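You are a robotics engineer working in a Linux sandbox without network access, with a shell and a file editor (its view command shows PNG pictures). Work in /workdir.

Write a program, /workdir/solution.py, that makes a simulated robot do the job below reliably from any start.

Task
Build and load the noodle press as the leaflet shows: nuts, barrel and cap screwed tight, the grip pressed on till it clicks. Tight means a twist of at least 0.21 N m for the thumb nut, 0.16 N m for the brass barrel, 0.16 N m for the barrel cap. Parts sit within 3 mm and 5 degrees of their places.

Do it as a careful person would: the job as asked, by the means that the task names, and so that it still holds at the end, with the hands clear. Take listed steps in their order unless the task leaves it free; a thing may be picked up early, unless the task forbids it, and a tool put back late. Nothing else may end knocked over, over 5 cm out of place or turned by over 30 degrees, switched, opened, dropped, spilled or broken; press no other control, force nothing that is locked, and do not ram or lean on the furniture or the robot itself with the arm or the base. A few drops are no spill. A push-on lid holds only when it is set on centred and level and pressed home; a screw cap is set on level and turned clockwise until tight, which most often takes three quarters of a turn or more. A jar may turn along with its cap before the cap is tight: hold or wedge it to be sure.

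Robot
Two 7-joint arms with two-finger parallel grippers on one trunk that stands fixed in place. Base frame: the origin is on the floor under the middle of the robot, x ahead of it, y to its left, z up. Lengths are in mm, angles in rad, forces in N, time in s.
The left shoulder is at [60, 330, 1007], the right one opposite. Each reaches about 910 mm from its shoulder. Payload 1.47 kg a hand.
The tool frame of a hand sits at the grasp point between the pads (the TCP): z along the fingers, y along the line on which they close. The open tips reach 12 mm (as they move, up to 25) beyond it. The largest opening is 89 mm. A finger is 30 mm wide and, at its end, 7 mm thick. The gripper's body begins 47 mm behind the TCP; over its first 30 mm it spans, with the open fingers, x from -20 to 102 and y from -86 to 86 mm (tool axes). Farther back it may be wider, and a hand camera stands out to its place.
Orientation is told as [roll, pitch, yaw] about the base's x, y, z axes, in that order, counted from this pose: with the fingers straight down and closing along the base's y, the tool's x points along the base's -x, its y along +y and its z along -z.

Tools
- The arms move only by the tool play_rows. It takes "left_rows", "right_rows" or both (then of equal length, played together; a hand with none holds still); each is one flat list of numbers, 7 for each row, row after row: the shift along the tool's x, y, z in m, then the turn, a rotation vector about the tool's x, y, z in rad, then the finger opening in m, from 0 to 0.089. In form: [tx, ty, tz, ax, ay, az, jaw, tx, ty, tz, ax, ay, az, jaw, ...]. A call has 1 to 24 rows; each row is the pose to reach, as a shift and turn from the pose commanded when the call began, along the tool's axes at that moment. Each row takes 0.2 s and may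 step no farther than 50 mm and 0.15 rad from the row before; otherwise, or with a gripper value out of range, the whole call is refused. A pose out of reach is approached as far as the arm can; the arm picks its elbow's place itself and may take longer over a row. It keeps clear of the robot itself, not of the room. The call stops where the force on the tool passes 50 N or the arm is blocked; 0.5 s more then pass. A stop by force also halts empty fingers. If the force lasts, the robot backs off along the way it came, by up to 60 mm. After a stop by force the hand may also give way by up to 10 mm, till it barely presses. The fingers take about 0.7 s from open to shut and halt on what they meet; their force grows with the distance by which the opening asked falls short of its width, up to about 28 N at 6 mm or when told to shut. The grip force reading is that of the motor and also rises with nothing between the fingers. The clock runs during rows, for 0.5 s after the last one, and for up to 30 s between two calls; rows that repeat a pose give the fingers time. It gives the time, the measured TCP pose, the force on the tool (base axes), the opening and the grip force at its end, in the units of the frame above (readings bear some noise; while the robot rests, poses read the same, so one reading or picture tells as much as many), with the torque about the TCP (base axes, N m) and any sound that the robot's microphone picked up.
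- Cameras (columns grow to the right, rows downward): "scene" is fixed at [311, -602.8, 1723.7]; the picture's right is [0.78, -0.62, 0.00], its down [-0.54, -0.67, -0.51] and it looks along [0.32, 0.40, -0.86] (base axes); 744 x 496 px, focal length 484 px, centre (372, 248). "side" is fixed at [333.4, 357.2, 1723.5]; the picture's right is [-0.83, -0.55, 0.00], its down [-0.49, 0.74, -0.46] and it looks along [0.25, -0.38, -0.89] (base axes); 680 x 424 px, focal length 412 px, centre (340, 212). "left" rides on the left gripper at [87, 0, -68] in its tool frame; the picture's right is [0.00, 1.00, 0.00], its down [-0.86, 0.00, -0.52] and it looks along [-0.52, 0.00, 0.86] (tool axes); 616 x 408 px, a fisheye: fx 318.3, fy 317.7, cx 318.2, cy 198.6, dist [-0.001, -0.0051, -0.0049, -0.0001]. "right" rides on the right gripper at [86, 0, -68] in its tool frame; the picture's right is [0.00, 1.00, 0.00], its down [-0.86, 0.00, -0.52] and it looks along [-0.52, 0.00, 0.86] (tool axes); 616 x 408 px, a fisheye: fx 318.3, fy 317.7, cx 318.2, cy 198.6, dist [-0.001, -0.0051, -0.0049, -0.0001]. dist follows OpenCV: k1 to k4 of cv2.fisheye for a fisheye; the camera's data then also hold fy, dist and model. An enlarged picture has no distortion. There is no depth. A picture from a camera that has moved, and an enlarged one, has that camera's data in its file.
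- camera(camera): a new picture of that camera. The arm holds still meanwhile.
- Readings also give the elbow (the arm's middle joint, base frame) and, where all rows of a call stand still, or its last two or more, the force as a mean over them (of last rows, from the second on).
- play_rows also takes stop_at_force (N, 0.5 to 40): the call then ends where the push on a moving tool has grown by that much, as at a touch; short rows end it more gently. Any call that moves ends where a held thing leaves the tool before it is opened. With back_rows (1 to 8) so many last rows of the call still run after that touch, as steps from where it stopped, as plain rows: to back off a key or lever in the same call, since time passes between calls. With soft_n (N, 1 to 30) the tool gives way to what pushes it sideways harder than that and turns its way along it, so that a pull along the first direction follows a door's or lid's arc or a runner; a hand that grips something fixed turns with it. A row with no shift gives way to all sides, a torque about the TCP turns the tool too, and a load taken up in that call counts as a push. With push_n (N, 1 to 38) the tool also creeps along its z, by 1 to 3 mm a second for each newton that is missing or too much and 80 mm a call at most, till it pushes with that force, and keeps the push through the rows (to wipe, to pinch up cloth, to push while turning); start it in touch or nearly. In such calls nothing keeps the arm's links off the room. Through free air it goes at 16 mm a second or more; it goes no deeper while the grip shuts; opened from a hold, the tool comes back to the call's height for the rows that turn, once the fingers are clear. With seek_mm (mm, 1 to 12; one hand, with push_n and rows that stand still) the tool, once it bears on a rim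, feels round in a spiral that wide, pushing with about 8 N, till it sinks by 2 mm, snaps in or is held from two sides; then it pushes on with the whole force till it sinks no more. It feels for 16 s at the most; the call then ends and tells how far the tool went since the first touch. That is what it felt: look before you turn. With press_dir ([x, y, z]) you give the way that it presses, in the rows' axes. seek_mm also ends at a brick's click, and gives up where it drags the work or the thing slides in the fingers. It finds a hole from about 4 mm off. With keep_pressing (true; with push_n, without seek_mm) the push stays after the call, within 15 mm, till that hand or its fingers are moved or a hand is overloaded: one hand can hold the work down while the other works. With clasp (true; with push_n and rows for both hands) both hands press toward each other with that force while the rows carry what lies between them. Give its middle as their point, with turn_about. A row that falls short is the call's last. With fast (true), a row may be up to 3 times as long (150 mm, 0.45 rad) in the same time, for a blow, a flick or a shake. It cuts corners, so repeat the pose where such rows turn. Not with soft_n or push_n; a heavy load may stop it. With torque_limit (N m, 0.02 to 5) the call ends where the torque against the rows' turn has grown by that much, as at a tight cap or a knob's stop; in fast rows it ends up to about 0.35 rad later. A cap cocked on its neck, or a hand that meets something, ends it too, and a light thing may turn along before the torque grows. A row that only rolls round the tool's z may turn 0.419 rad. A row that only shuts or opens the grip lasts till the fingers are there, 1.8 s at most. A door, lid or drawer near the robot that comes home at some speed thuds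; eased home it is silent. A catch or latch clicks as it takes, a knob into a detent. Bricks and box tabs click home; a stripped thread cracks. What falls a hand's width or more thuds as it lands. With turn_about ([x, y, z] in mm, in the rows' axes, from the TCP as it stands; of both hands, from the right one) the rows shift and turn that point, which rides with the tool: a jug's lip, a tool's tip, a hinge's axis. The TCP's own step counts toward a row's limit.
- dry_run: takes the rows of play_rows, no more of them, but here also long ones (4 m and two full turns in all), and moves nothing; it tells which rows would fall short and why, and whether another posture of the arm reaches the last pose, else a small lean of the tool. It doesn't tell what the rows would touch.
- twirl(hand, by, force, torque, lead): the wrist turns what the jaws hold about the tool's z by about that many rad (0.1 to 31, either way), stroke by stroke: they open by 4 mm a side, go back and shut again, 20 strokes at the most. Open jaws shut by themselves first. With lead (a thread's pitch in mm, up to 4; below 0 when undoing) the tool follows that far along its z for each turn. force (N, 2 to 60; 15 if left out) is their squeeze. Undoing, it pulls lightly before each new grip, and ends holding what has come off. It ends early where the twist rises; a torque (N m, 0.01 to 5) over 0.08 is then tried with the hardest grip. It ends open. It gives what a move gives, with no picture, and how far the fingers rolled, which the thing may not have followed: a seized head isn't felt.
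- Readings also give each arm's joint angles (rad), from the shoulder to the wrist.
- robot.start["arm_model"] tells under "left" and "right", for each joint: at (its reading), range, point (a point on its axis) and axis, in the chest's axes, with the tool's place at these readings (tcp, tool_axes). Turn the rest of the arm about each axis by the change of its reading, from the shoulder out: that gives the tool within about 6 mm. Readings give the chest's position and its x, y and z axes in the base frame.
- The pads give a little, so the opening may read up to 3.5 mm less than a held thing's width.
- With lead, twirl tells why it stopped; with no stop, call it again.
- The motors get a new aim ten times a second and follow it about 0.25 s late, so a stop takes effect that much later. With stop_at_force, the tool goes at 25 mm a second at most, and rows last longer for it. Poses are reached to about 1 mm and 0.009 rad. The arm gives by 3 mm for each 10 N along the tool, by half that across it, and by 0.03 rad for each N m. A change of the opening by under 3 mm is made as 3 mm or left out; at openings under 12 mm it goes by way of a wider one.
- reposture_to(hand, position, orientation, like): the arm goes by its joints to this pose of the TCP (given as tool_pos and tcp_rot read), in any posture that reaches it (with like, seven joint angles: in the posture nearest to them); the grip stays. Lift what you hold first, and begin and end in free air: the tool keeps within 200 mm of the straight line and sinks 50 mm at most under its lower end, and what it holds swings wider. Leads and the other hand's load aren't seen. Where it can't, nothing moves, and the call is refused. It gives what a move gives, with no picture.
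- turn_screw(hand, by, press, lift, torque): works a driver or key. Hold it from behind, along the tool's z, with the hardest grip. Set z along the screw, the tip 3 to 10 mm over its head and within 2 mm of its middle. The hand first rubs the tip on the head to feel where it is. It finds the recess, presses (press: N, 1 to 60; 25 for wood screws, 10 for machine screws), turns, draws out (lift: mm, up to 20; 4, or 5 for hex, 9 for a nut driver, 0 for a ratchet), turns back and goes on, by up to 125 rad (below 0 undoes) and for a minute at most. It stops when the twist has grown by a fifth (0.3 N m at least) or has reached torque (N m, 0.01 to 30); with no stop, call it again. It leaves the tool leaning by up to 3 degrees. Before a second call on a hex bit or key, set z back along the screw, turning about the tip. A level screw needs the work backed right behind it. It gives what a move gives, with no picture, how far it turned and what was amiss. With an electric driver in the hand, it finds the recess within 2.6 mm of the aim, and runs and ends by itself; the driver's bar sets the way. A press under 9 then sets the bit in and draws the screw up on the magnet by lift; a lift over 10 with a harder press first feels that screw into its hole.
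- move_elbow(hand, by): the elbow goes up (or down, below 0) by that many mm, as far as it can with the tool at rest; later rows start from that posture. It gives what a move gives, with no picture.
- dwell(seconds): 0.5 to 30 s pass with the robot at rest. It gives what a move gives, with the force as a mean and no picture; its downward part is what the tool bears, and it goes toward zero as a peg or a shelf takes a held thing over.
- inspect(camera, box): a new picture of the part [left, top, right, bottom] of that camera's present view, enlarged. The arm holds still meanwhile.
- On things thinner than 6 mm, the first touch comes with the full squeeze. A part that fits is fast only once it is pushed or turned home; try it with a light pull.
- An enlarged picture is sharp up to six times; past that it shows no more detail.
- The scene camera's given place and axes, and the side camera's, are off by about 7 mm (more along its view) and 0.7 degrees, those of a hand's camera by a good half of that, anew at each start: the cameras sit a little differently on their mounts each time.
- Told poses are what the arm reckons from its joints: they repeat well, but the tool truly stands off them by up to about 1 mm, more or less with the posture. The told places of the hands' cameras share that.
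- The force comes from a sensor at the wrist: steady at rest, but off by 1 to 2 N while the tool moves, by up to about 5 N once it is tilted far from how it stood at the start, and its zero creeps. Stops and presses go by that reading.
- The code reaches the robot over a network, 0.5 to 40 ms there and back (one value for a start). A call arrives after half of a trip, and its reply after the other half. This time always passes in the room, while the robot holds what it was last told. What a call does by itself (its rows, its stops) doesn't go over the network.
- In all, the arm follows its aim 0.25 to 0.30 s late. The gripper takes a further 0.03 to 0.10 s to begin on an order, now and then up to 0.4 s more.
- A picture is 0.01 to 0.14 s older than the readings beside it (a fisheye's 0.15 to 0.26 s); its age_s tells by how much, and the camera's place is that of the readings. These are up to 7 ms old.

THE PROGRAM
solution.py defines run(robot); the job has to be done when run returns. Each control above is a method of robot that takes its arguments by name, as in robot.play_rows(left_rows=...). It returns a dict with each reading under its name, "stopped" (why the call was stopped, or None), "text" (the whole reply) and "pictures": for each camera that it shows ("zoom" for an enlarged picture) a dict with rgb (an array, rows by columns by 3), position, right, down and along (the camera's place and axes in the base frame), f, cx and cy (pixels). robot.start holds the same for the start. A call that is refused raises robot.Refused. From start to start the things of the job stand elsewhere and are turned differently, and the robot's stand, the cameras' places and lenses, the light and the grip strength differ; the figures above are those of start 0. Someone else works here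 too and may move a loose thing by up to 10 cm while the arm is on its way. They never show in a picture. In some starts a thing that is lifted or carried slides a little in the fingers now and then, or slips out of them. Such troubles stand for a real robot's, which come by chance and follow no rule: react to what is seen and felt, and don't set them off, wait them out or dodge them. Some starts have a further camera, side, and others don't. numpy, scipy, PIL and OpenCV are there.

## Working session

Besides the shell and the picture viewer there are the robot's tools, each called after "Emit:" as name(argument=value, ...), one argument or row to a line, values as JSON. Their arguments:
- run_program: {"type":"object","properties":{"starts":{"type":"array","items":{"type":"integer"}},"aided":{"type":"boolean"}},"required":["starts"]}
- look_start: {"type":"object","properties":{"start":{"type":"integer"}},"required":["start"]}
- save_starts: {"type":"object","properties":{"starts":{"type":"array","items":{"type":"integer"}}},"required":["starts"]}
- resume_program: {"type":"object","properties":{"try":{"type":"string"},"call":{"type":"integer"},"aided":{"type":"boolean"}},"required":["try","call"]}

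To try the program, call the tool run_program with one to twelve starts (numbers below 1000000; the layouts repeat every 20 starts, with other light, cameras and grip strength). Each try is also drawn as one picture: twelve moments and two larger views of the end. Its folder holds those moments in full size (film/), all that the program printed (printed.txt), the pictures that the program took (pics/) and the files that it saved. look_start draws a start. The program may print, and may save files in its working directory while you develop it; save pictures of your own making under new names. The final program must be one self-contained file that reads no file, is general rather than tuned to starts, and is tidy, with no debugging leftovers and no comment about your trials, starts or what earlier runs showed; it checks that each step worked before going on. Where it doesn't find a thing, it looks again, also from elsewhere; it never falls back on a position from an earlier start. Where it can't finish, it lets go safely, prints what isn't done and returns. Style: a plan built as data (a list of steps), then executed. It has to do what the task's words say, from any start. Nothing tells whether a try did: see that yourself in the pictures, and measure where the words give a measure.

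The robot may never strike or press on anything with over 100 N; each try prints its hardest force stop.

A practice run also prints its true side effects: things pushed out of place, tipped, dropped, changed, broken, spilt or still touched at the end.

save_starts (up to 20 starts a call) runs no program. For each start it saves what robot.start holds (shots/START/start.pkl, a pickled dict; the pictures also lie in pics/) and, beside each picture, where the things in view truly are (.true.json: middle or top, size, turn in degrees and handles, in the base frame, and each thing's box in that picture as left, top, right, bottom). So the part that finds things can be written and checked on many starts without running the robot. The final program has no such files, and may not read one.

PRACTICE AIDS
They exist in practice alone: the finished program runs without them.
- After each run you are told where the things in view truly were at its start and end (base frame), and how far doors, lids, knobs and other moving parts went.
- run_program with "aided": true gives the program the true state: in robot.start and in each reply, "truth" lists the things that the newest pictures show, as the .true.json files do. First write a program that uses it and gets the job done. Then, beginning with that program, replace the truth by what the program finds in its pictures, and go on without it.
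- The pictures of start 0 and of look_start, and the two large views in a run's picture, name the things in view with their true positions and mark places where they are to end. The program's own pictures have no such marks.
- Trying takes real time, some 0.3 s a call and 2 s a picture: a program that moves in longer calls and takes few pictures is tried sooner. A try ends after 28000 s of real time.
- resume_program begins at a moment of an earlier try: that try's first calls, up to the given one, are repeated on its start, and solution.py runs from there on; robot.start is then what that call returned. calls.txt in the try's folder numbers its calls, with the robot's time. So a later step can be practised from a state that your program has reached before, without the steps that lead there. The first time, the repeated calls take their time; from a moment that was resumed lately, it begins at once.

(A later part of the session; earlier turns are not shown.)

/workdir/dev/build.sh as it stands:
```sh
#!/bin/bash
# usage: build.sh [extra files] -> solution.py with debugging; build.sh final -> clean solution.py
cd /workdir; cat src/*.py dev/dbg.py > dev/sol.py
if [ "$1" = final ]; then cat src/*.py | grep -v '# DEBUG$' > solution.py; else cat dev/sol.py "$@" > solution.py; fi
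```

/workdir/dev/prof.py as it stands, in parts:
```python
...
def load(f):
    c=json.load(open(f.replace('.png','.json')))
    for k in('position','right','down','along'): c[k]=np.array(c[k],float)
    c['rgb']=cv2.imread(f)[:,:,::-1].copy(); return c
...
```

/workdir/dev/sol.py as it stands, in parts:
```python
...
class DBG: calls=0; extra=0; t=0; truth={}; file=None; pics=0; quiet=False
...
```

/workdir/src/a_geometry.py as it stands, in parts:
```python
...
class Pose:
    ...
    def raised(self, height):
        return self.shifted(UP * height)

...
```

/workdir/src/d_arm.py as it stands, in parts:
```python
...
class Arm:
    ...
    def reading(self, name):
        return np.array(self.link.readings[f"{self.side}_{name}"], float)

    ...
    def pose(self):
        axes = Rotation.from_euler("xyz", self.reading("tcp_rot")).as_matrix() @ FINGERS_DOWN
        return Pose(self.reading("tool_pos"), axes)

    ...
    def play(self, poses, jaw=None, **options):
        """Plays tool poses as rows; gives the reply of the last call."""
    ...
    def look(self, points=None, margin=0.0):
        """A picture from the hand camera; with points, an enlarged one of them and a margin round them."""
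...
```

```bash
cd /workdir; sed -n '/==== step 4/,$p' runs/019_start95/log.txt | cut -c1-220 | head -50; grep "grasp yoke" runs/019*/log.txt; grep -n "" runs/019_start95/calls.txt | sed -n '165,180p' | cut -c1-300
```

```text
[181 343s] ==== step 4
[181 343s] pick yoke left cost 26 swing, tilt [26. 20.]
[182 346s]   travel left [811. 167. 866.] joints [ 0.05  1.03  0.42  0.91 -0.63  0.99  0.75] off [1.2 0.6 0.9]
[183 346s]   update yoke [-0.7 -0.3] 0.78
[183 346s]   update rack [ 0.2 -0.1] 0.86
[183 346s]   update nut [-1.1 -0.5] 0.85
[184 346s]   measure yoke [-0.   0.2] 0.77 (belief-truth [-0.9  0.7  0. ] z[740.0, 760.0] yaw 104.0 tilt 0)
[185 349s]   travel left [810. 167. 787.] joints [ 0.06  1.13  0.38  0.96 -0.65  0.85  0.8 ] off [-0.  -0.   0.5]
[186 349s]   measure yoke [0.3 0.3] 0.71 (belief-truth [-0.6  1.1  0. ] z[740.0, 760.0] yaw 104.0 tilt 0)
[188 352s]    > play_rows stopped in row 1 (left hand): the held thing left the tool; the commanded pose is now the measured one
[188 352s] TROUBLE the fingers did not shut on the yoke
[190 356s] pick yoke left cost 26 swing, tilt [26. 20.]
[191 358s]   travel left [811. 168. 866.] joints [ 0.07  1.03  0.38  0.92 -0.59  0.99  0.74] off [0.2 0.1 0. ]
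[192 358s]   update yoke [15.9  1.9] 0.76
[192 358s]   update rack [-0.1  0.4] 0.86
[192 358s]   update nut [0.2 0.2] 0.9
[193 358s]   measure yoke [-0.1 -0.2] 0.8 (belief-truth [-0.8  0.8  0. ] z[740.0, 760.0] yaw 104.0 tilt 0)
[194 360s]   travel left [826. 169. 787.] joints [ 0.11  1.23  0.34  0.77 -0.59  0.91  0.72] off [ 0.1  0.2 -0.5]
[195 360s]   measure yoke [-0.   0.1] 0.68 (belief-truth [-0.9  0.8  0. ] z[740.0, 760.0] yaw 104.0 tilt 0)
[197 364s] TROUBLE the fingers did not shut on the yoke
[199 368s] pick yoke left cost 31 swing, tilt [26. 20.]
[200 370s]   travel left [826. 169. 866.] joints [ 0.12  1.13  0.35  0.73 -0.54  1.04  0.67] off [ 0.2 -0.2 -0.1]
[201 370s]   update yoke [17.2  2.5] 0.76
[201 370s]   update rack [ 0. -0.] 0.85
[201 370s]   update nut [-0.2 -0. ] 0.89
[202 370s]   measure yoke [-0.1 -0. ] 0.78 (belief-truth [-0.7  0.1  0. ] z[740.0, 760.0] yaw 105.0 tilt 0)
[202 370s] TROUBLE the yoke cannot be taken where it lies
[203 372s] pick yoke left cost 49 swing, tilt [26. 30.]
[204 375s]   travel left [841. 171. 867.] joints [ 0.12  1.03  0.26  0.96 -0.65  0.78  0.84] off [-0.9  0.2  0. ]
[205 375s]   update yoke [-0.1 -0.2] 0.71
[205 375s]   update rack [-0.1 -0.3] 0.86
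[206 375s]   measure yoke [0.1 0. ] 0.82 (belief-truth [-0.7 -0.1  0. ] z[740.0, 760.0] yaw 105.0 tilt 0)
[207 378s]   travel left [841. 171. 788.] joints [ 0.14  1.15  0.2   0.95 -0.68  0.66  0.9 ] off [ 0.5 -0.1  0.7]
[208 378s]   measure yoke [-0.2  0.1] 0.69 (belief-truth [-0.9 -0.   0. ] z[740.0, 760.0] yaw 105.0 tilt 0)
[210 382s] TROUBLE the fingers did not shut on the yoke
[212 386s] pick yoke left cost 49 swing, tilt [26. 25.]
[213 389s]   travel left [842. 171. 866.] joints [ 0.14  1.13  0.28  0.73 -0.54  0.96  0.71] off [ 0.6 -0.2  0.3]
[214 389s]   update yoke [15.9  3.9] 0.81
[214 389s]   update rack [-0.2  0.3] 0.85
[215 389s]   measure yoke [-0.1 -0.4] 0.81 (belief-truth [-1.2  0.8  0. ] z[740.0, 760.0] yaw 104.0 tilt 0)
[216 392s]   travel left [857. 175. 788.] joints [ 0.16  1.24  0.19  0.78 -0.61  0.72  0.81] off [-0.2 -0.   0.6]
[217 392s]   measure yoke [-0.2  0.4] 0.71 (belief-truth [-1.3  1.2  0. ] z[740.0, 760.0] yaw 104.0 tilt 0)
[219 395s] TROUBLE the fingers did not shut on the yoke
runs/019_start82/log.txt:[180 321s]   grasp yoke gap 65.1 grip 27.9 force [0.8 0.1 0.6] off [0.43 0.04 0.25]
runs/019_start84/log.txt:[174 298s]   grasp yoke gap 65.9 grip 27.7 force [ 0.2  0.  -0.7] off [ 0.2   0.34 -0.69]
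runs/019_start85/log.txt:[187 338s]   grasp yoke gap 65.5 grip 27.9 force [-1.   0.2  0.7] off [ 0.03 -0.27  0.04]
runs/019_start86/log.txt:[253 462s]   grasp yoke gap 66.1 grip 27.9 force [ 0.4 -0.1 -0.3] off [ 0.61 -0.32 -0.17]
runs/019_start88/log.txt:[178 330s]   grasp yoke gap 65.2 grip 28.2 force [0.1 0.7 0. ] off [ 0.24 -0.46  0.44]
runs/019_start90/log.txt:[192 340s]   grasp yoke gap 65.1 grip 27.1 force [-0.7  0.4  1. ] off [ 0.1  -0.4  -0.22]
runs/019_start92/log.txt:[197 346s]   grasp yoke gap 65.2 grip 27.8 force [-0.2  0.6  0.2] off [ 0.49 -0.27 -0.45]
runs/019_start96/log.txt:[158 286s]   grasp yoke gap 65.1 grip 27.8 force [-0.5  0.4  0.7] off [ 0.4  -0.47 -0.26]
runs/019_start98/log.txt:[172 309s]   grasp yoke gap 65.1 grip 27.6 force [ 0.2 -0.7  0.3] off [-0.33  0.18 -0.22]
runs/019_start99/log.txt:[192 336s]   grasp yoke gap 65.3 grip 28.0 force [ 0.2 -0.2  0.4] off [-0.31 -0.3  -0.26]
165:165 322.8 s play_rows
166:166 322.8 s camera
167:167 323.4 s inspect
168:168 323.9 s inspect
169:169 324.0 s inspect
170:170 325.9 s play_rows
171:171 327.2 s play_rows
172:172 328.4 s play_rows
173:173 329.5 s play_rows
174:174 331.6 s play_rows
175:175 333.5 s play_rows
176:176 335.5 s play_rows
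177:177 336.6 s play_rows
178:178 338.5 s play_rows
179:179 339.8 s play_rows
180:180 342.6 s play_rows
```

```bash
cd /workdir; grep -h "grasp dough" runs/01[0-8]*/log.txt; grep -h -A1 "==== step 13" runs/019*/log.txt | grep pick; cat dev/resume.sh; for f in dev/e7.py dev/e8.py; do echo "## $f"; cat $f; done; for r in 015 016 017; do echo "## $r"; cut -c1-200 runs/${r}_start17/log.txt | grep -v "update\|travel" | tail -32; done; ls runs/019_start84/state*
```

```text
[582 1122s]   grasp dough gap 35.9 grip 0.7 force [-0.7  1.4  1. ] off [ 0.25 -0.49  0.26]
[559 1035s]   grasp dough gap 36.0 grip 0.1 force [ 0.1 -0.3  1.1] off [ 0.21 -0.03  0.06]
[520 956s]   grasp dough gap 36.5 grip 0.7 force [0.7 0.5 0. ] off [0.12 0.13 0.06]
[623 1087s]   grasp dough gap 36.0 grip 0.4 force [-0.6  0.3  1.1] off [-0.08  0.55 -0.32]
[704 1196s] pick grip right cost 0 swing, tilt [0. 0.]
[753 1258s] pick grip right cost 10 swing, tilt [ 0. 10.]
[741 1314s] pick grip right cost 8 swing, tilt [40.  5.]
[749 1313s] pick grip right cost 14 swing, tilt [ 0. 10.]
[705 1227s] pick grip right cost 0 swing, tilt [0. 0.]
[735 1271s] pick grip right cost 0 swing, tilt [0. 0.]
[713 1249s] pick grip right cost 5 swing, tilt [0. 5.]
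[719 1219s] pick grip right cost 1 swing, tilt [-20.   0.]
#!/bin/bash
# usage: resume.sh statefile [script with def go(B)]
cd /workdir; { echo "BLOB=__import__('base64').b64decode('$(base64 -w0 $1)')"; if [ -n "$2" ]; then cat $2; else printf 'def go(B):\n    for step in PLAN[len(B.scene.press)-1:]: checkpoint(B); B.perform(step)\n'; fi; printf 'def run(robot): go(restore(robot,BLOB))\n'; } > /tmp/res.py; dev/build.sh /tmp/res.py; python -c "import solution"; ls $1
## dev/e7.py
SE=[('cup',14,17.5),('leg',14,118),('leg',14,118),('leg',14,118),('yoke',89,118),('nut',101.5,118)]
def put(H,k,z,mouth,stop=False,force=6):
    S=H.scene; t=min([t for t in S.loose if t.kind==k],key=lambda t:span(t.middle)); n=sum(x.kind==k for x in S.press)
    local=Pose(UP*z+(STUDS[n] if k in('leg','nut') else 0)); top=cloud(S.press)[:,2].max()
    rise=top+20-S.base.pose.p[2]-z
    tr=H.pick(t,lambda:best_transfer(S,H.arms,t,turned_goals(t,S.base.pose@local),[x for x in TILTS if x<=HOLDS[k].tilt],rise))
    arm=tr.arm; local=S.base.pose.inverse()@tr.goal
    tool=lambda:H.tool_for(arm,S.base.pose@local)
    back=-level(heading_of(tool().R))*(min(RADIUS[k],40)+10)*(0.5+2*np.sin(tilt_of(tool().R)))
    H.travel(arm,H.above(arm,tool().shifted(back),rise+15)); H.check_hold(arm)
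    H.glance(arm,S.base)
    pic=arm.look(cloud(S.press),6); seen=match(pic,S.press,4,0.05,arm.carried()); note('  press',(seen[0].middle-S.base.middle),seen[0].score,truly(seen[0])); keep('press',pic,seen,arm.carried())
    S.move(S.base,seen[0].pose)
    arm.go(tool().raised(rise),tool().raised(mouth-z+6),speed=100)
    note('  at mouth, off',arm.pose.p-arm.aim.p)
    if mouth-z>8 and H.lower(arm,tool().raised(3),force)>2: pass
    else: H.lower(arm,tool().raised(-4),force,8)
    t.pose=arm.carried()[0].pose; S.press.append(t); note('  seated at',S.base.pose.inner(t.pose.p),'push',arm.force)
    if stop: return arm,t
    H.release(arm,rise); t.pose=S.base.pose@local; arm.look(); note('  after',truly(t))
    return arm,t
def run(robot):
    H=Handler(robot); H.survey()
    for k,z,m in SE: arm,t=put(H,k,z,m,k=='nut')
    arm.look(); note(truly(t))
    pickle.dump((H.scene.table.__dict__|{'leaflet':(H.scene.table.leaflet.p,H.scene.table.leaflet.R)},[[(t.kind,t.pose.p,t.pose.R) for t in L] for L in(H.scene.press,H.scene.loose)],[a.mount_error and (a.mount_error.p,a.mount_error.R) for a in H.arms]),open('state.pkl','wb'))
    for i in range(4):
        r=H.link.call('twirl',hand=arm.side,by=12,lead=1.5,torque=0.3); print(r['text']); arm.look(); note(truly(t),arm.pose.p)
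        if r['stopped']: break
## dev/e8.py
def run(robot):
    L=Link(robot); side='right'
    def rd(n): return np.array(L.readings[f'{side}_{n}'],float)
    def nut():
        r=L.call('camera',camera=side); t=min([t for t in r['truth'] if t['name']=='thumb nut'],key=lambda t:span(t['centre']-rd('tool_pos'))); b=[t for t in r['truth'] if t['name']=='press base']
        return {k:v for k,v in t.items() if k not in('name','size','box','tilt','foot_top_z')},b and b[0]['yaw']
    def show(tag,r): print(tag,'yaw',round(np.degrees(rd('tcp_rot')[2]),1),'gap',rd('finger_gap'),'grip',rd('gripper_force'),'tq',rd('torque')[2],nut(),(r['stopped'] or '')[:90],[l for l in r['text'].split('\n') if 'sound' in l or 'rolled' in l])
    print(nut(),[k for k in robot.start if not k.startswith(('left','right'))])
    show('back',L.call('play_rows',right_rows=[0,0,0,0,0,0,0.042]))
    L.call('play_rows',right_rows=sum([[0,0,0,0,0,-0.4*k,0.042] for k in range(1,9)],[]))
    show('shut',L.call('play_rows',right_rows=[0]*7))
    for k in range(22):
        r=L.call('play_rows',right_rows=[0,0,0,0,0,0.035,0]); tq=[-rd('torque')[2]]
        for j in range(3): L.call('dwell',seconds=0.5); tq.append(-rd('torque')[2])
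        print(round(np.degrees(rd('tcp_rot')[2]),1),nut()[0]['yaw'],np.array(tq),[l for l in r['text'].split('\n') if not l.startswith(('left','right','time','chest'))] or '')
## 015
[693 0s] pick grip right cost 0 swing, tilt [0. 0.]
[697 1291s]   measure grip [-0.3  0.2] 0.84 (belief-truth [0.3 1.1 0.5] z[740.0, 771.0] yaw 48.0 tilt 0)
[699 1294s]   measure grip [-0.2  0.8] 0.8 (belief-truth [0.  1.9 0.5] z[740.0, 771.0] yaw 48.0 tilt 0)
[701 1298s]   grasp grip gap 43.7 grip 27.1 force [-0.9  0.9  1.2] off [-0.48 -0.15  0.72]
[702 1298s]   hold grip gap 43.7 ahead/across/up [ 0.58 -0.5   0.62] turn [ 0.24 -0.89] q 0.75 (belief-truth [-0.8  2.  -0.5] z[740.0, 771.0] yaw 47.0 tilt 0)
[705 1301s]   hold grip gap 43.7 ahead/across/up [ 0.64 -0.38  0.26] turn [0.09 0.22] q 0.81 (belief-truth [-0.6  1.7  0.1] z[800.0, 832.0] yaw 47.0 tilt 1)
[707 1306s]   hold grip gap 43.7 ahead/across/up [ 1.   -0.62  0.29] turn [ 0.24 -2.02] q 0.72 (belief-truth [-1.5  1.   0.4] z[1009.0, 1040.0] yaw 89.0 tilt 1)
[709 1306s]   press [0.17 0.05] 0.54 -18.1 (belief-truth [0.5 1.  0. ] z[740.0, 858.0] yaw -138.0 tilt 0)
[710 1306s]   host plunger [-0.72  0.32] 0.0
[714 1314s]   lower: above 8.0 aside [0.22 0.19] push [ 0.2  0.3 -0.1]
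[715 1316s]   lower: above 0.7 aside [-0.18 -0.01] push [-0.5  0.   1.5]
[715 1316s]   rests at [ -0.07   0.1  230.7 ] short -3.3
## 016
[693 0s] pick grip right cost 0 swing, tilt [0. 0.]
[697 1291s]   measure grip [-0.2  0.3] 0.84 (belief-truth [0.1 1.1 0.5] z[740.0, 771.0] yaw 48.0 tilt 0)
[699 1294s]   measure grip [0.1 0.8] 0.82 (belief-truth [0.2 1.9 0.5] z[740.0, 771.0] yaw 48.0 tilt 0)
[701 1298s]   grasp grip gap 43.7 grip 26.7 force [-0.9  1.2  1.4] off [0.45 0.14 0.02]
[702 1298s]   hold grip gap 43.7 ahead/across/up [ 0.3  -0.41  0.61] turn [ 0.23 -0.14] q 0.75 (belief-truth [-0.   1.7 -0.5] z[740.0, 771.0] yaw 47.0 tilt 0)
[705 1301s]   hold grip gap 43.7 ahead/across/up [-0.09  0.29  0.34] turn [0.08 0.93] q 0.81 (belief-truth [0.1 1.2 0.5] z[799.0, 831.0] yaw 48.0 tilt 0)
[707 1306s]   hold grip gap 43.7 ahead/across/up [ 0.27 -0.56  0.63] turn [ 0.1  -0.56] q 0.72 (belief-truth [-0.9  1.1 -0.5] z[1009.0, 1040.0] yaw 89.0 tilt 0)
[709 1306s]   press [0.01 0.18] 0.55 -18.1 (belief-truth [0.5 1.2 0. ] z[740.0, 858.0] yaw -138.0 tilt 0)
[710 1306s]   host plunger [-0.85  0.31] 0.0
[715 1316s]   lower: above 7.9 aside [0.21 0.31] push [-0.3 -0.3  0.2]
[716 1317s]   lower: above 0.5 aside [-0.39 -0.29] push [-0.6 -0.2  1.8]
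[716 1317s]   rests at [ -0.16   0.22 230.5 ] short -3.5
[728 1326s]    > play_rows heard: snap
[740 1336s]    > play_rows heard: pop
[742 1337s]    > play_rows heard: thud
## 017
[693 0s] pick grip right cost 0 swing, tilt [0. 0.]
[697 1291s]   measure grip [-0.1  0.3] 0.84 (belief-truth [0.2 1.2 0.5] z[740.0, 771.0] yaw 48.0 tilt 0)
[699 1294s]   measure grip [-0.1  0.7] 0.76 (belief-truth [0.1 1.9 0.5] z[740.0, 771.0] yaw 48.0 tilt 0)
[701 1298s]   grasp grip gap 43.7 grip 26.7 force [-0.9  1.5  1.3] off [ 0.08  0.05 -0.68]
[702 1298s]   hold grip gap 43.7 ahead/across/up [ 0.5  -0.37  0.7 ] turn [0.23 0.21] q 0.76 (belief-truth [-0.9  1.9 -0.5] z[740.0, 771.0] yaw 47.0 tilt 0)
[705 1301s]   hold grip gap 43.7 ahead/across/up [ 0.39  0.08 -0.04] turn [ 0.21 -0.09] q 0.82 (belief-truth [-0.1  2.   0.5] z[799.0, 831.0] yaw 47.0 tilt 0)
[707 1306s]   hold grip gap 43.7 ahead/across/up [ 0.67 -0.12  0.29] turn [0.09 0.03] q 0.72 (belief-truth [-1.3  0.6  0.4] z[1008.0, 1039.0] yaw 89.0 tilt 0)
[709 1306s]   press [-0.22 -0.06] 0.53 -18.1 (belief-truth [0.4 0.9 0. ] z[740.0, 858.0] yaw -138.0 tilt 0)
[710 1306s]   host plunger [-0.85  0.35] 0.0
[715 1315s]   lower: above 8.2 aside [-0.34 -0.11] push [0.  0.  0.5]
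[716 1317s]   lower: above 0.5 aside [0.16 0.09] push [-0.5 -0.1  1.8]
[716 1317s]   rests at [  0.31  -0.05 230.5 ] short -3.5
[723 1323s]    > play_rows heard: snap
runs/019_start84/state00_8.pkl
runs/019_start84/state01_66.pkl
runs/019_start84/state02_113.pkl
runs/019_start84/state03_140.pkl
runs/019_start84/state04_167.pkl
runs/019_start84/state05_189.pkl
runs/019_start84/state06_269.pkl
runs/019_start84/state07_356.pkl
runs/019_start84/state08_513.pkl
runs/019_start84/state09_536.pkl
runs/019_start84/state10_634.pkl
runs/019_start84/state11_658.pkl
runs/019_start84/state12_682.pkl
runs/019_start84/state13_753.pkl
```

```bash
cd /workdir; cat > dev/x1.py <<'E'
def zs(arm):
    arm.look(); f=lambda n:[(t['foot_top_z'],t['tilt']) for t in DBG.truth if t['name']==n]
    return f('plunger grip'),f('press plunger'),f('dough roll')
def go(B):
    arm=B.arms[0]; arm.jaw=0; z0=arm.pose.p.copy(); f0=arm.force; print(zs(arm))
    for i in range(26):
        r=arm.play([arm.pose.raised(-1)])
        print(i,(arm.pose.p-z0),arm.force-f0,arm.reading('torque'),r.get('heard'),zs(arm) if i%2 else '')
        if r.get('heard'): break
E
dev/resume.sh runs/019_start84/state13_753.pkl dev/x1.py; cat runs/016_start17/printed.txt | cut -c1-200 | head -40;  cat runs/017_start17/printed.txt | cut -c1-200 | head
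```

```text
runs/019_start84/state13_753.pkl
['stopped', 'text', 'time_s', 'left_tool_pos', 'left_tcp_rot', 'left_ft_force', 'left_mean force', 'left_torque', 'left_finger_gap', 'left_gripper_force', 'left_joint angles', 'left_elbow', 'right_too
time_s: 1318.0
left_tool_pos: [433.7, 399.0, 1100.0]
left_tcp_rot: [-0.002, 0.0, -2.964]
left_ft_force: [0.5, -0.1, -0.1]
left_mean force: [0.57, -0.13, -0.16]
left_torque: [0.03, 0.06, 0.01]
left_finger_gap: 88.8
left_gripper_force: 0.1
left_joint angles: [-0.175, -0.326, -0.005, 1.99, -0.003, 1.478, -0.002]
left_elbow: [16.1, 323.1, 1301.0]
right_tool_pos: [477.6, -506.0, 1003.5]
right_tcp_rot: [-0.002, 0.0, 2.833]
right_ft_force: [-1.3, 1.0, 2.3]
right_mean force: [-1.33, 1.03, 2.27]
right_torque: [-0.16, -0.11, 0.0]
right_finger_gap: 43.7
right_gripper_force: 26.9
right_joint angles: [-0.325, -0.077, -0.073, 2.021, -0.003, 1.197, -0.087]
right_elbow: [87.0, -342.9, 1303.1]
right joints allow a turn about the tool's z of: [3.142, -2.967]
chest position: [0.1, 0.0, 1006.9]
chest axes: [[1.0, 0.0, 0.0], [0.0, 1.0, 0.0], [0.0, 0.0, 1.0]]
pull [-0.9  1.3  1.3] [[895.0, 982.0], [974.0, 1006.0]]
0 [ 0.3 -0.2  0.6] [-1.   1.2  2.2] [[894.0, 982.0], [971.0, 1002.0]] None []
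4 [ 0.3 -0.1 -2.7] [-1.3  1.3  3.6] [[891.0, 978.0], [967.0, 999.0]] None []
7 [ 0.3  0.  -5.4] [-1.5  1.2  7.2] [[889.0, 976.0], [965.0, 996.0]] None []
10 [ 0.6  0.1 -7.6] [-1.4  0.9 10.7] [[887.0, 974.0], [962.0, 994.0]] None []
13 [ 1.2 -0.3 -5.4] [-3.1  1.7 21.1] [[890.0, 977.0], [965.0, 997.0]] None []
16 [  1.5  -0.6 -14.7] [-1.   1.7 22.1] [[892.0, 980.0], [967.0, 999.0]] None []
20 [ -0.6  -0.3 -20.4] [-0.8  1.6 21.9] [[893.0, 980.0], [968.0, 999.0]] None []
24 [  0.6   0.2 -23.3] [-1.1  0.8 22.2] [[893.0, 980.0], [968.0, 999.0]] None []
28 [ -4.3   1.  -41.5] [-0.4  1.3  4.2] [[892.0, 980.0], [968.0, 999.0]] None []
32 [ -0.6  -0.1 -33.8] [-3.3  1.3 -0.3] [[900.0, 988.0], [975.0, 1007.0]] None []
pull [-1.1  1.   0.8] [[893.0, 980.0], [1015.0, 1048.0]]
[[893.0, 980.0], [734.0, 793.0]]
7 [ 0.2 -0.3 -0.4] [-1.2  1.2  2.1] [([893.0, 981.0], 937.0), ([970.0, 1001.0], 986.0)] None None
10 [-0.2 -0.1 -0.1] [-1.3  1.1  2.6] [([894.0, 981.0], 938.0), ([970.0, 1002.0], 986.0)] None None
13 [-0.3  0.8  0.4] [-0.9  1.   2. ] [([894.0, 982.0], 938.0), ([970.0, 1003.0], 987.0)] None None
16 [ 0.4 -0.6 -0.3] [-1.  1.  1.] [([894.0, 983.0], 939.0), ([969.0, 1002.0], 986.0)] None snap
['stopped', 'text', 'time_s', 'left_tool_pos', 'left_tcp_rot', 'left_ft_force', 'left_mean force', 'left_torque', 'left_finger_gap', 'left_gripper_force', 'left_joint angles', 'left_elbow', 'right_too
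pull [-0.4  0.2  0.3] [([900.0, 988.0], 944.0), ([975.0, 1007.0], 991.0)]
[([895.0, 982.0], 939.0), ([970.0, 1001.0], 986.0)]
```

Emit:
resume_program(
  try="019_start84",
  call=773,
  aided=true,
)

```text
start 84: the program ran to its end; ended at 1307 s after 43 calls; force stops 0; side effects: press dough broken; press grip is still touched; picture: runs/020_start84/film.png
truly, at the start (base frame, mm): press base middle [687.0, -43.0, 799.0], turned -1.0 degrees; catching cup middle [832.0, -230.0, 756.0], turned 72.0 degrees; press yoke middle [808.0, 165.0, 750.0], turned -118.0 degrees; press leg middle [615.0, 349.0, 787.0], turned -103.0 degrees; press leg middle [663.0, 338.0, 787.0], turned -103.0 degrees; press leg middle [712.0, 327.0, 787.0], turned -103.0 degrees; noodle die middle [543.0, -76.0, 748.0], turned 69.0 degrees; dough roll middle [555.0, -361.0, 757.0], turned 16.0 degrees; press plunger middle [570.0, -476.0, 783.0], turned -154.0 degrees; thumb nut middle [546.0, 20.0, 748.0], turned -77.0 degrees; thumb nut middle [544.0, 299.0, 748.0], turned -39.0 degrees; thumb nut middle [837.0, 314.0, 748.0], turned -41.0 degrees; brass barrel middle [647.0, -288.0, 767.0], turned 156.0 degrees; barrel cap middle [548.0, -241.0, 748.0], turned -66.0 degrees; plunger grip middle [768.0, -426.0, 755.0], turned -24.0 degrees
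truly, at the end (base frame, mm): press base middle [687.0, -48.0, 799.0], turned -3.0 degrees; catching cup middle [687.0, -47.0, 772.0], turned 129.0 degrees; press yoke middle [702.0, -58.0, 841.0], turned -123.0 degrees; press leg middle [691.0, 24.0, 793.0], turned -130.0 degrees; press leg middle [623.0, -81.0, 793.0], turned -133.0 degrees; press leg middle [747.0, -88.0, 793.0], turned -90.0 degrees; noodle die middle [687.0, -47.0, 852.0], turned 57.0 degrees; dough roll middle [689.0, -47.0, 870.0], turned 51.0 degrees; press plunger middle [688.0, -47.0, 924.0], turned -116.0 degrees; thumb nut middle [623.0, -81.0, 852.0], turned -104.0 degrees; thumb nut middle [690.0, 24.0, 852.0], turned -73.0 degrees; thumb nut middle [747.0, -87.0, 852.0], turned -89.0 degrees; brass barrel middle [687.0, -48.0, 882.0], turned 139.0 degrees; barrel cap middle [687.0, -48.0, 918.0], turned 179.0 degrees; plunger grip middle [688.0, -46.0, 972.0], turned 5.0 degrees; noodle press leaflet middle [1029.0, 56.0, 873.0], turned -93.0 degrees
895.0], 0)])
0 [-0.1  0.   0.1] [ 0.  -0.4  1.2] [0.09 0.03 0.05] None 
1 [-0.3 -0.3 -0.9] [ 0.4 -0.6  1.2] [0.16 0.02 0.06] None ([([970.0, 1001.0], 1)], [([893.0, 981.0], 0)], [([859.0, 894.0], 0)])
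2 [-0.3 -0.1 -1.8] [ 0.2 -0.2  1.1] [ 0.13 -0.01  0.05] None 
3 [-0.4  0.2 -2.8] [ 0.  -0.2  2. ] [ 0.14 -0.02  0.05] None ([([968.0, 999.0], 1)], [([892.0, 979.0], 0)], [([858.0, 893.0], 0)])
4 [-0.6  0.  -3.4] [0.1 0.1 2.5] [0.11 0.   0.05] None 
5 [-0.7  0.  -3.9] [ 0.  -0.2  2.9] [ 0.15 -0.04  0.06] None ([([966.0, 998.0], 1)], [([890.0, 978.0], 0)], [([858.0, 893.0], 0)])
6 [-0.8 -0.1 -4.7] [ 0.3 -0.3  3.5] [ 0.16 -0.01  0.06] None 
7 [-0.9  0.  -5. ] [ 0.2 -0.1  4.1] [ 0.13 -0.03  0.05] None ([([965.0, 997.0], 1)], [([889.0, 977.0], 0)], [([857.0, 892.0], 0)])
8 [-0.9  0.2 -5.4] [ 0.2 -0.2  4.8] [0.12 0.   0.05] None 
9 [-0.9  0.2 -5.6] [ 0.1 -0.5  5.1] [0.17 0.   0.06] None ([([965.0, 997.0], 1)], [([889.0, 976.0], 1)], [([857.0, 892.0], 0)])
10 [-0.7  0.  -6.1] [ 0.  -0.7  5.7] [0.15 0.05 0.06] None 
11 [-0.6  0.  -6.6] [-0.5 -0.9  6.6] [0.15 0.03 0.06] None ([([964.0, 996.0], 1)], [([888.0, 975.0], 1)], [([857.0, 892.0], 0)])
12 [-0.5  0.  -7. ] [-0.9 -0.4  7. ] [0.06 0.05 0.05] None 
13 [-0.6  0.  -7.9] [-1.4 -0.8  7.5] [0.08 0.03 0.05] None ([([963.0, 994.0], 1)], [([887.0, 974.0], 1)], [([856.0, 891.0], 0)])
14 [-0.5  0.1 -8.3] [-1.6 -1.   7.5] [0.1  0.03 0.05] None 
15 [-0.5  0.2 -8.8] [-1.8 -1.3  8.4] [0.11 0.03 0.06] None ([([962.0, 993.0], 1)], [([886.0, 973.0], 1)], [([855.0, 890.0], 0)])
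16 [-0.4  0.2 -9.2] [-2.1 -1.2  8.6] [0.09 0.02 0.05] None 
17 [-0.2  0.3 -9.6] [-2.1 -1.2  8.8] [0.09 0.02 0.05] None ([([961.0, 993.0], 1)], [([885.0, 972.0], 1)], [([855.0, 890.0], 0)])
18 [ -0.1   0.3 -10.2] [-2.  -1.3  9.4] [0.09 0.03 0.05] None 
19 [ -0.2   0.2 -11.2] [-1.1 -1.2  9.9] [0.12 0.05 0.06] None ([([959.0, 991.0], 1)], [([883.0, 971.0], 1)], [([854.0, 889.0], 0)])
20 [ -0.4   0.3 -11.7] [-0.1 -0.3 10.6] [0.07 0.01 0.04] None 
21 [ -0.5   0.3 -12. ] [-1.8 -1.2 11.2] [0.09 0.02 0.04] None ([([958.0, 990.0], 1)], [([882.0, 970.0], 1)], [([854.0, 889.0], 0)])
22 [ -0.5   0.3 -12.6] [-0.8 -0.7 11.4] [0.06 0.   0.04] None 
23 [ -0.3   0.3 -12.9] [-2.3 -1.4 12.3] [0.07 0.06 0.04] None ([([957.0, 989.0], 1)], [([881.0, 969.0], 1)], [([853.0, 888.0], 0)])
24 [ -0.2   0.2 -13.7] [-1.6 -1.  12.1] [ 0.06 -0.02  0.04] None 
25 [ -0.2   0.2 -14.2] [-1.5 -1.1 12.5] [0.06 0.   0.04] None ([([956.0, 988.0], 1)], [([880.0, 968.0], 1)], [([853.0, 888.0], 0)])
```

```bash
cd /workdir; cat > dev/x1.py <<'E'
def zs(arm):
    arm.look(); f=lambda n:[(t['foot_top_z'],t['tilt']) for t in DBG.truth if t['name']==n]
    return f('plunger grip'),f('press plunger'),f('dough roll')
def go(B):
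    arm=B.arms[0]; arm.jaw=0; z0=arm.pose.p.copy(); f0=arm.force; zs(arm)
    for i in range(16):
        r=arm.play([arm.pose.raised(-2 if i else -20)])
        print(i,(arm.pose.p-z0),arm.force-f0,r.get('heard'))
        if r.get('heard'): break
    print(zs(arm),[t for t in DBG.truth if t['name']=='dough roll'])
E
dev/resume.sh runs/019_start84/state13_753.pkl dev/x1.py
```

```text
runs/019_start84/state13_753.pkl
```

Emit:
resume_program(
  try="019_start84",
  call=773,
  aided=true,
)

```text
start 84: the program ran to its end; ended at 1298 s after 20 calls; force stops 0; side effects: press dough broken; press grip is still touched; picture: runs/021_start84/film.png
truly, at the start (base frame, mm): press base middle [687.0, -43.0, 799.0], turned -1.0 degrees; catching cup middle [832.0, -230.0, 756.0], turned 72.0 degrees; press yoke middle [808.0, 165.0, 750.0], turned -118.0 degrees; press leg middle [615.0, 349.0, 787.0], turned -103.0 degrees; press leg middle [663.0, 338.0, 787.0], turned -103.0 degrees; press leg middle [712.0, 327.0, 787.0], turned -103.0 degrees; noodle die middle [543.0, -76.0, 748.0], turned 69.0 degrees; dough roll middle [555.0, -361.0, 757.0], turned 16.0 degrees; press plunger middle [570.0, -476.0, 783.0], turned -154.0 degrees; thumb nut middle [546.0, 20.0, 748.0], turned -77.0 degrees; thumb nut middle [544.0, 299.0, 748.0], turned -39.0 degrees; thumb nut middle [837.0, 314.0, 748.0], turned -41.0 degrees; brass barrel middle [647.0, -288.0, 767.0], turned 156.0 degrees; barrel cap middle [548.0, -241.0, 748.0], turned -66.0 degrees; plunger grip middle [768.0, -426.0, 755.0], turned -24.0 degrees
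truly, at the end (base frame, mm): press base middle [687.0, -48.0, 799.0], turned -3.0 degrees; catching cup middle [687.0, -47.0, 772.0], turned 129.0 degrees; press yoke middle [702.0, -58.0, 841.0], turned -123.0 degrees; press leg middle [691.0, 24.0, 793.0], turned -130.0 degrees; press leg middle [623.0, -81.0, 793.0], turned -133.0 degrees; press leg middle [747.0, -88.0, 793.0], turned -90.0 degrees; press plunger middle [688.0, -47.0, 919.0], turned -116.0 degrees; thumb nut middle [623.0, -81.0, 852.0], turned -104.0 degrees; thumb nut middle [690.0, 24.0, 852.0], turned -73.0 degrees; thumb nut middle [747.0, -87.0, 852.0], turned -89.0 degrees; brass barrel middle [687.0, -48.0, 882.0], turned 139.0 degrees; barrel cap middle [687.0, -48.0, 918.0], turned 179.0 degrees; plunger grip middle [689.0, -47.0, 966.0], turned 7.0 degrees; noodle press leaflet middle [1029.0, 56.0, 873.0], turned -93.0 degrees; peg board middle [663.0, 337.0, 754.0], turned -103.0 degrees
0 [ 0.3  0.2 -7.3] [-1.6 -1.  12.1] None
1 [  0.3   0.3 -10.4] [-1.1 -1.2 10.5] None
2 [  0.3   0.3 -11.8] [-1.9 -1.3 11.4] None
3 [  0.5   0.5 -12.8] [-2.5 -1.6 12.8] None
4 [  0.6   0.4 -13.6] [-3.1 -1.7 14. ] None
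5 [  0.9   0.4 -14.9] [-3.5 -1.8 14.9] None
6 [  0.9   0.3 -15.9] [-3.4 -2.  15.6] None
7 [  1.    0.4 -17.3] [-2.1 -1.8 16.4] None
8 [  0.8   0.5 -18.5] [-2.8 -1.8 16.6] None
9 [  1.1   0.2 -19.3] [-3.5 -2.2 18.2] None
10 [  1.    0.4 -20.6] [-3.3 -2.  19.3] None
11 [  1.5   0.4 -22.1] [-3.3 -2.1 18.7] None
12 [  1.9   0.6 -24.3] [-3.  -2.  20.1] None
13 [  1.7   0.7 -25.9] [-1.6 -1.8 19.5] None
14 [  1.6   0.2 -28. ] [-2.1 -1.9 19.7] snap
([([949.0, 982.0], 2)], [([874.0, 963.0], 1)], []) []
```

View /workdir/runs/019_start85/film.png

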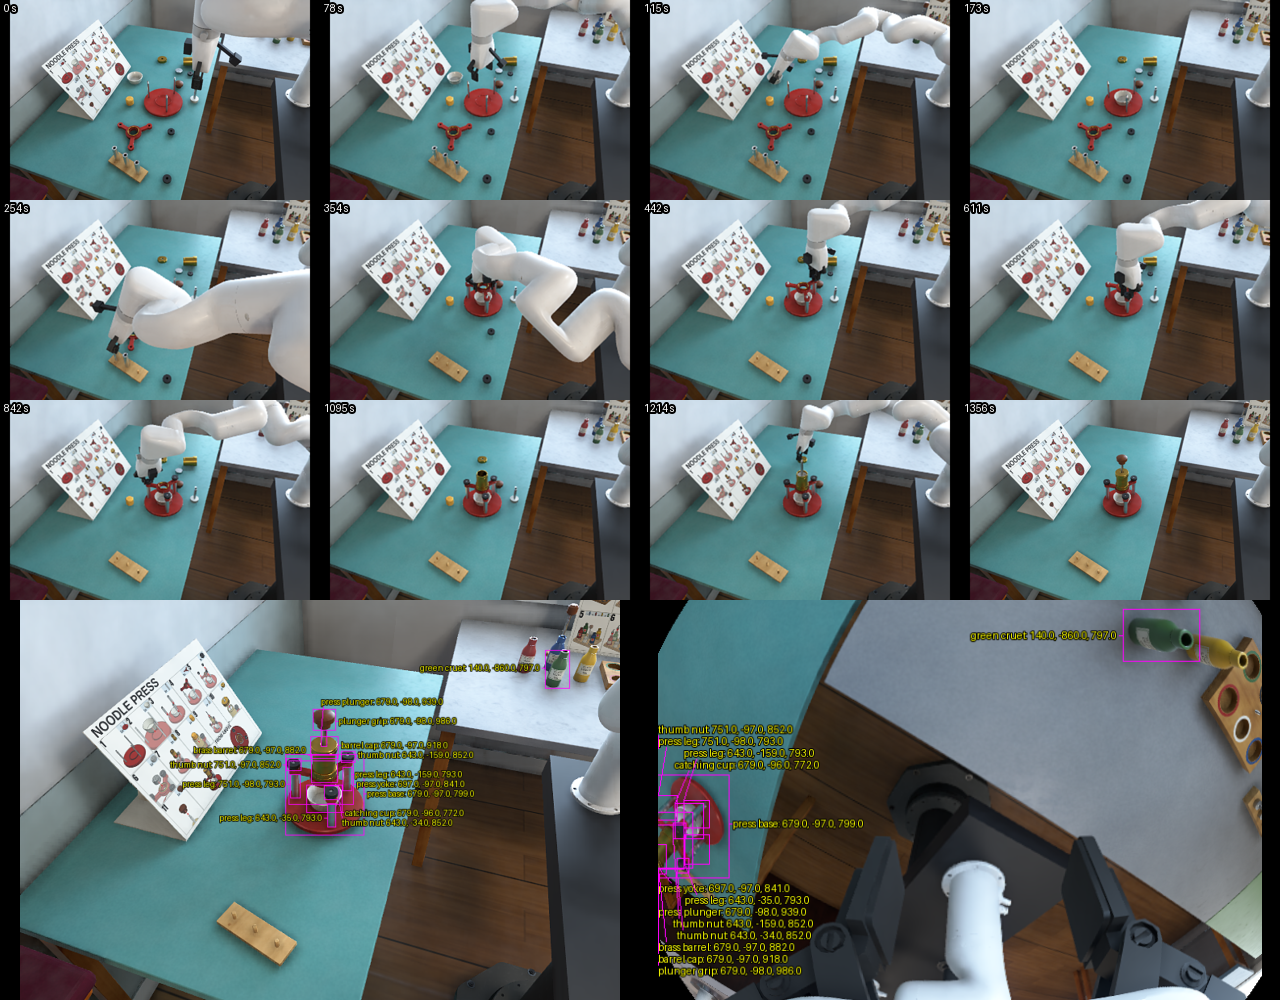

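```bash
cd /workdir; ls shots | tr '\n' ' '; python3 - <<'E'
import json,glob,numpy as np,pickle
for s in sorted(int(x.split('/')[1]) for x in glob.glob('shots/*')):
    for f in glob.glob(f'shots/{s}/pics/*scene*.true.json'):
        T=json.load(open(f)); T=T if isinstance(T,list) else T.get('things',T)
        b=[t for t in T if t['name']=='press base'][0]; c=np.array(b['centre'])
        print(s,c[:2],round(np.hypot(c[0]-60,c[1]-330)),round(np.hypot(c[0]-60,c[1]+330)),b['yaw'],[ (t['name'],t['centre']) for t in T if not any(k in t['name'] for k in('press','nut','cup','die','dough','barrel','grip','peg'))])
st=pickle.load(open('shots/0/start.pkl','rb')); print(st['arm_model']['left']['range'])
E
```

```text
0 1 10 11 12 13 14 15 16 17 18 19 2 3 4 5 6 7 8 9 0 [ 675. -100.] 750 657 -90.0 []
1 [ 422. -503.] 908 401 -131.0 []
2 [ 675. -150.] 780 641 -90.0 []
3 [662. -65.] 720 658 89.0 []
4 [687. -43.] 730 690 -1.0 []
5 [ 675. -100.] 750 657 -90.0 []
6 [671. -91.] 742 656 -85.0 []
7 [691. -55.] 739 688 -96.0 []
8 [ 675. -150.] 780 641 -90.0 []
9 [608. -41.] 662 620 86.0 []
10 [ 675. -150.] 780 641 -90.0 []
11 [655. -45.] 703 660 -84.0 []
12 [680. -53.] 729 679 -90.0 []
13 [646. -99.] 726 630 -104.0 []
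14 [ 503. -505.] 945 476 129.0 []
15 [704. -59.] 752 699 -3.0 []
16 [631. -40.] 680 640 -91.0 []
17 [ 477. -507.] 935 453 -138.0 []
18 [676. -99.] 751 658 -94.0 [('green cruet', [140.0, -860.0, 797.0])]
19 [ 677. -149.] 781 643 -89.0 []
[[-3.05433, 3.05433], [-2.02458, 2.05949], [-3.05433, 3.05433], [-0.05236, 3.15905], [-3.05433, 3.05433], [-1.65806, 3.10669], [-3.05433, 3.05433]]
```

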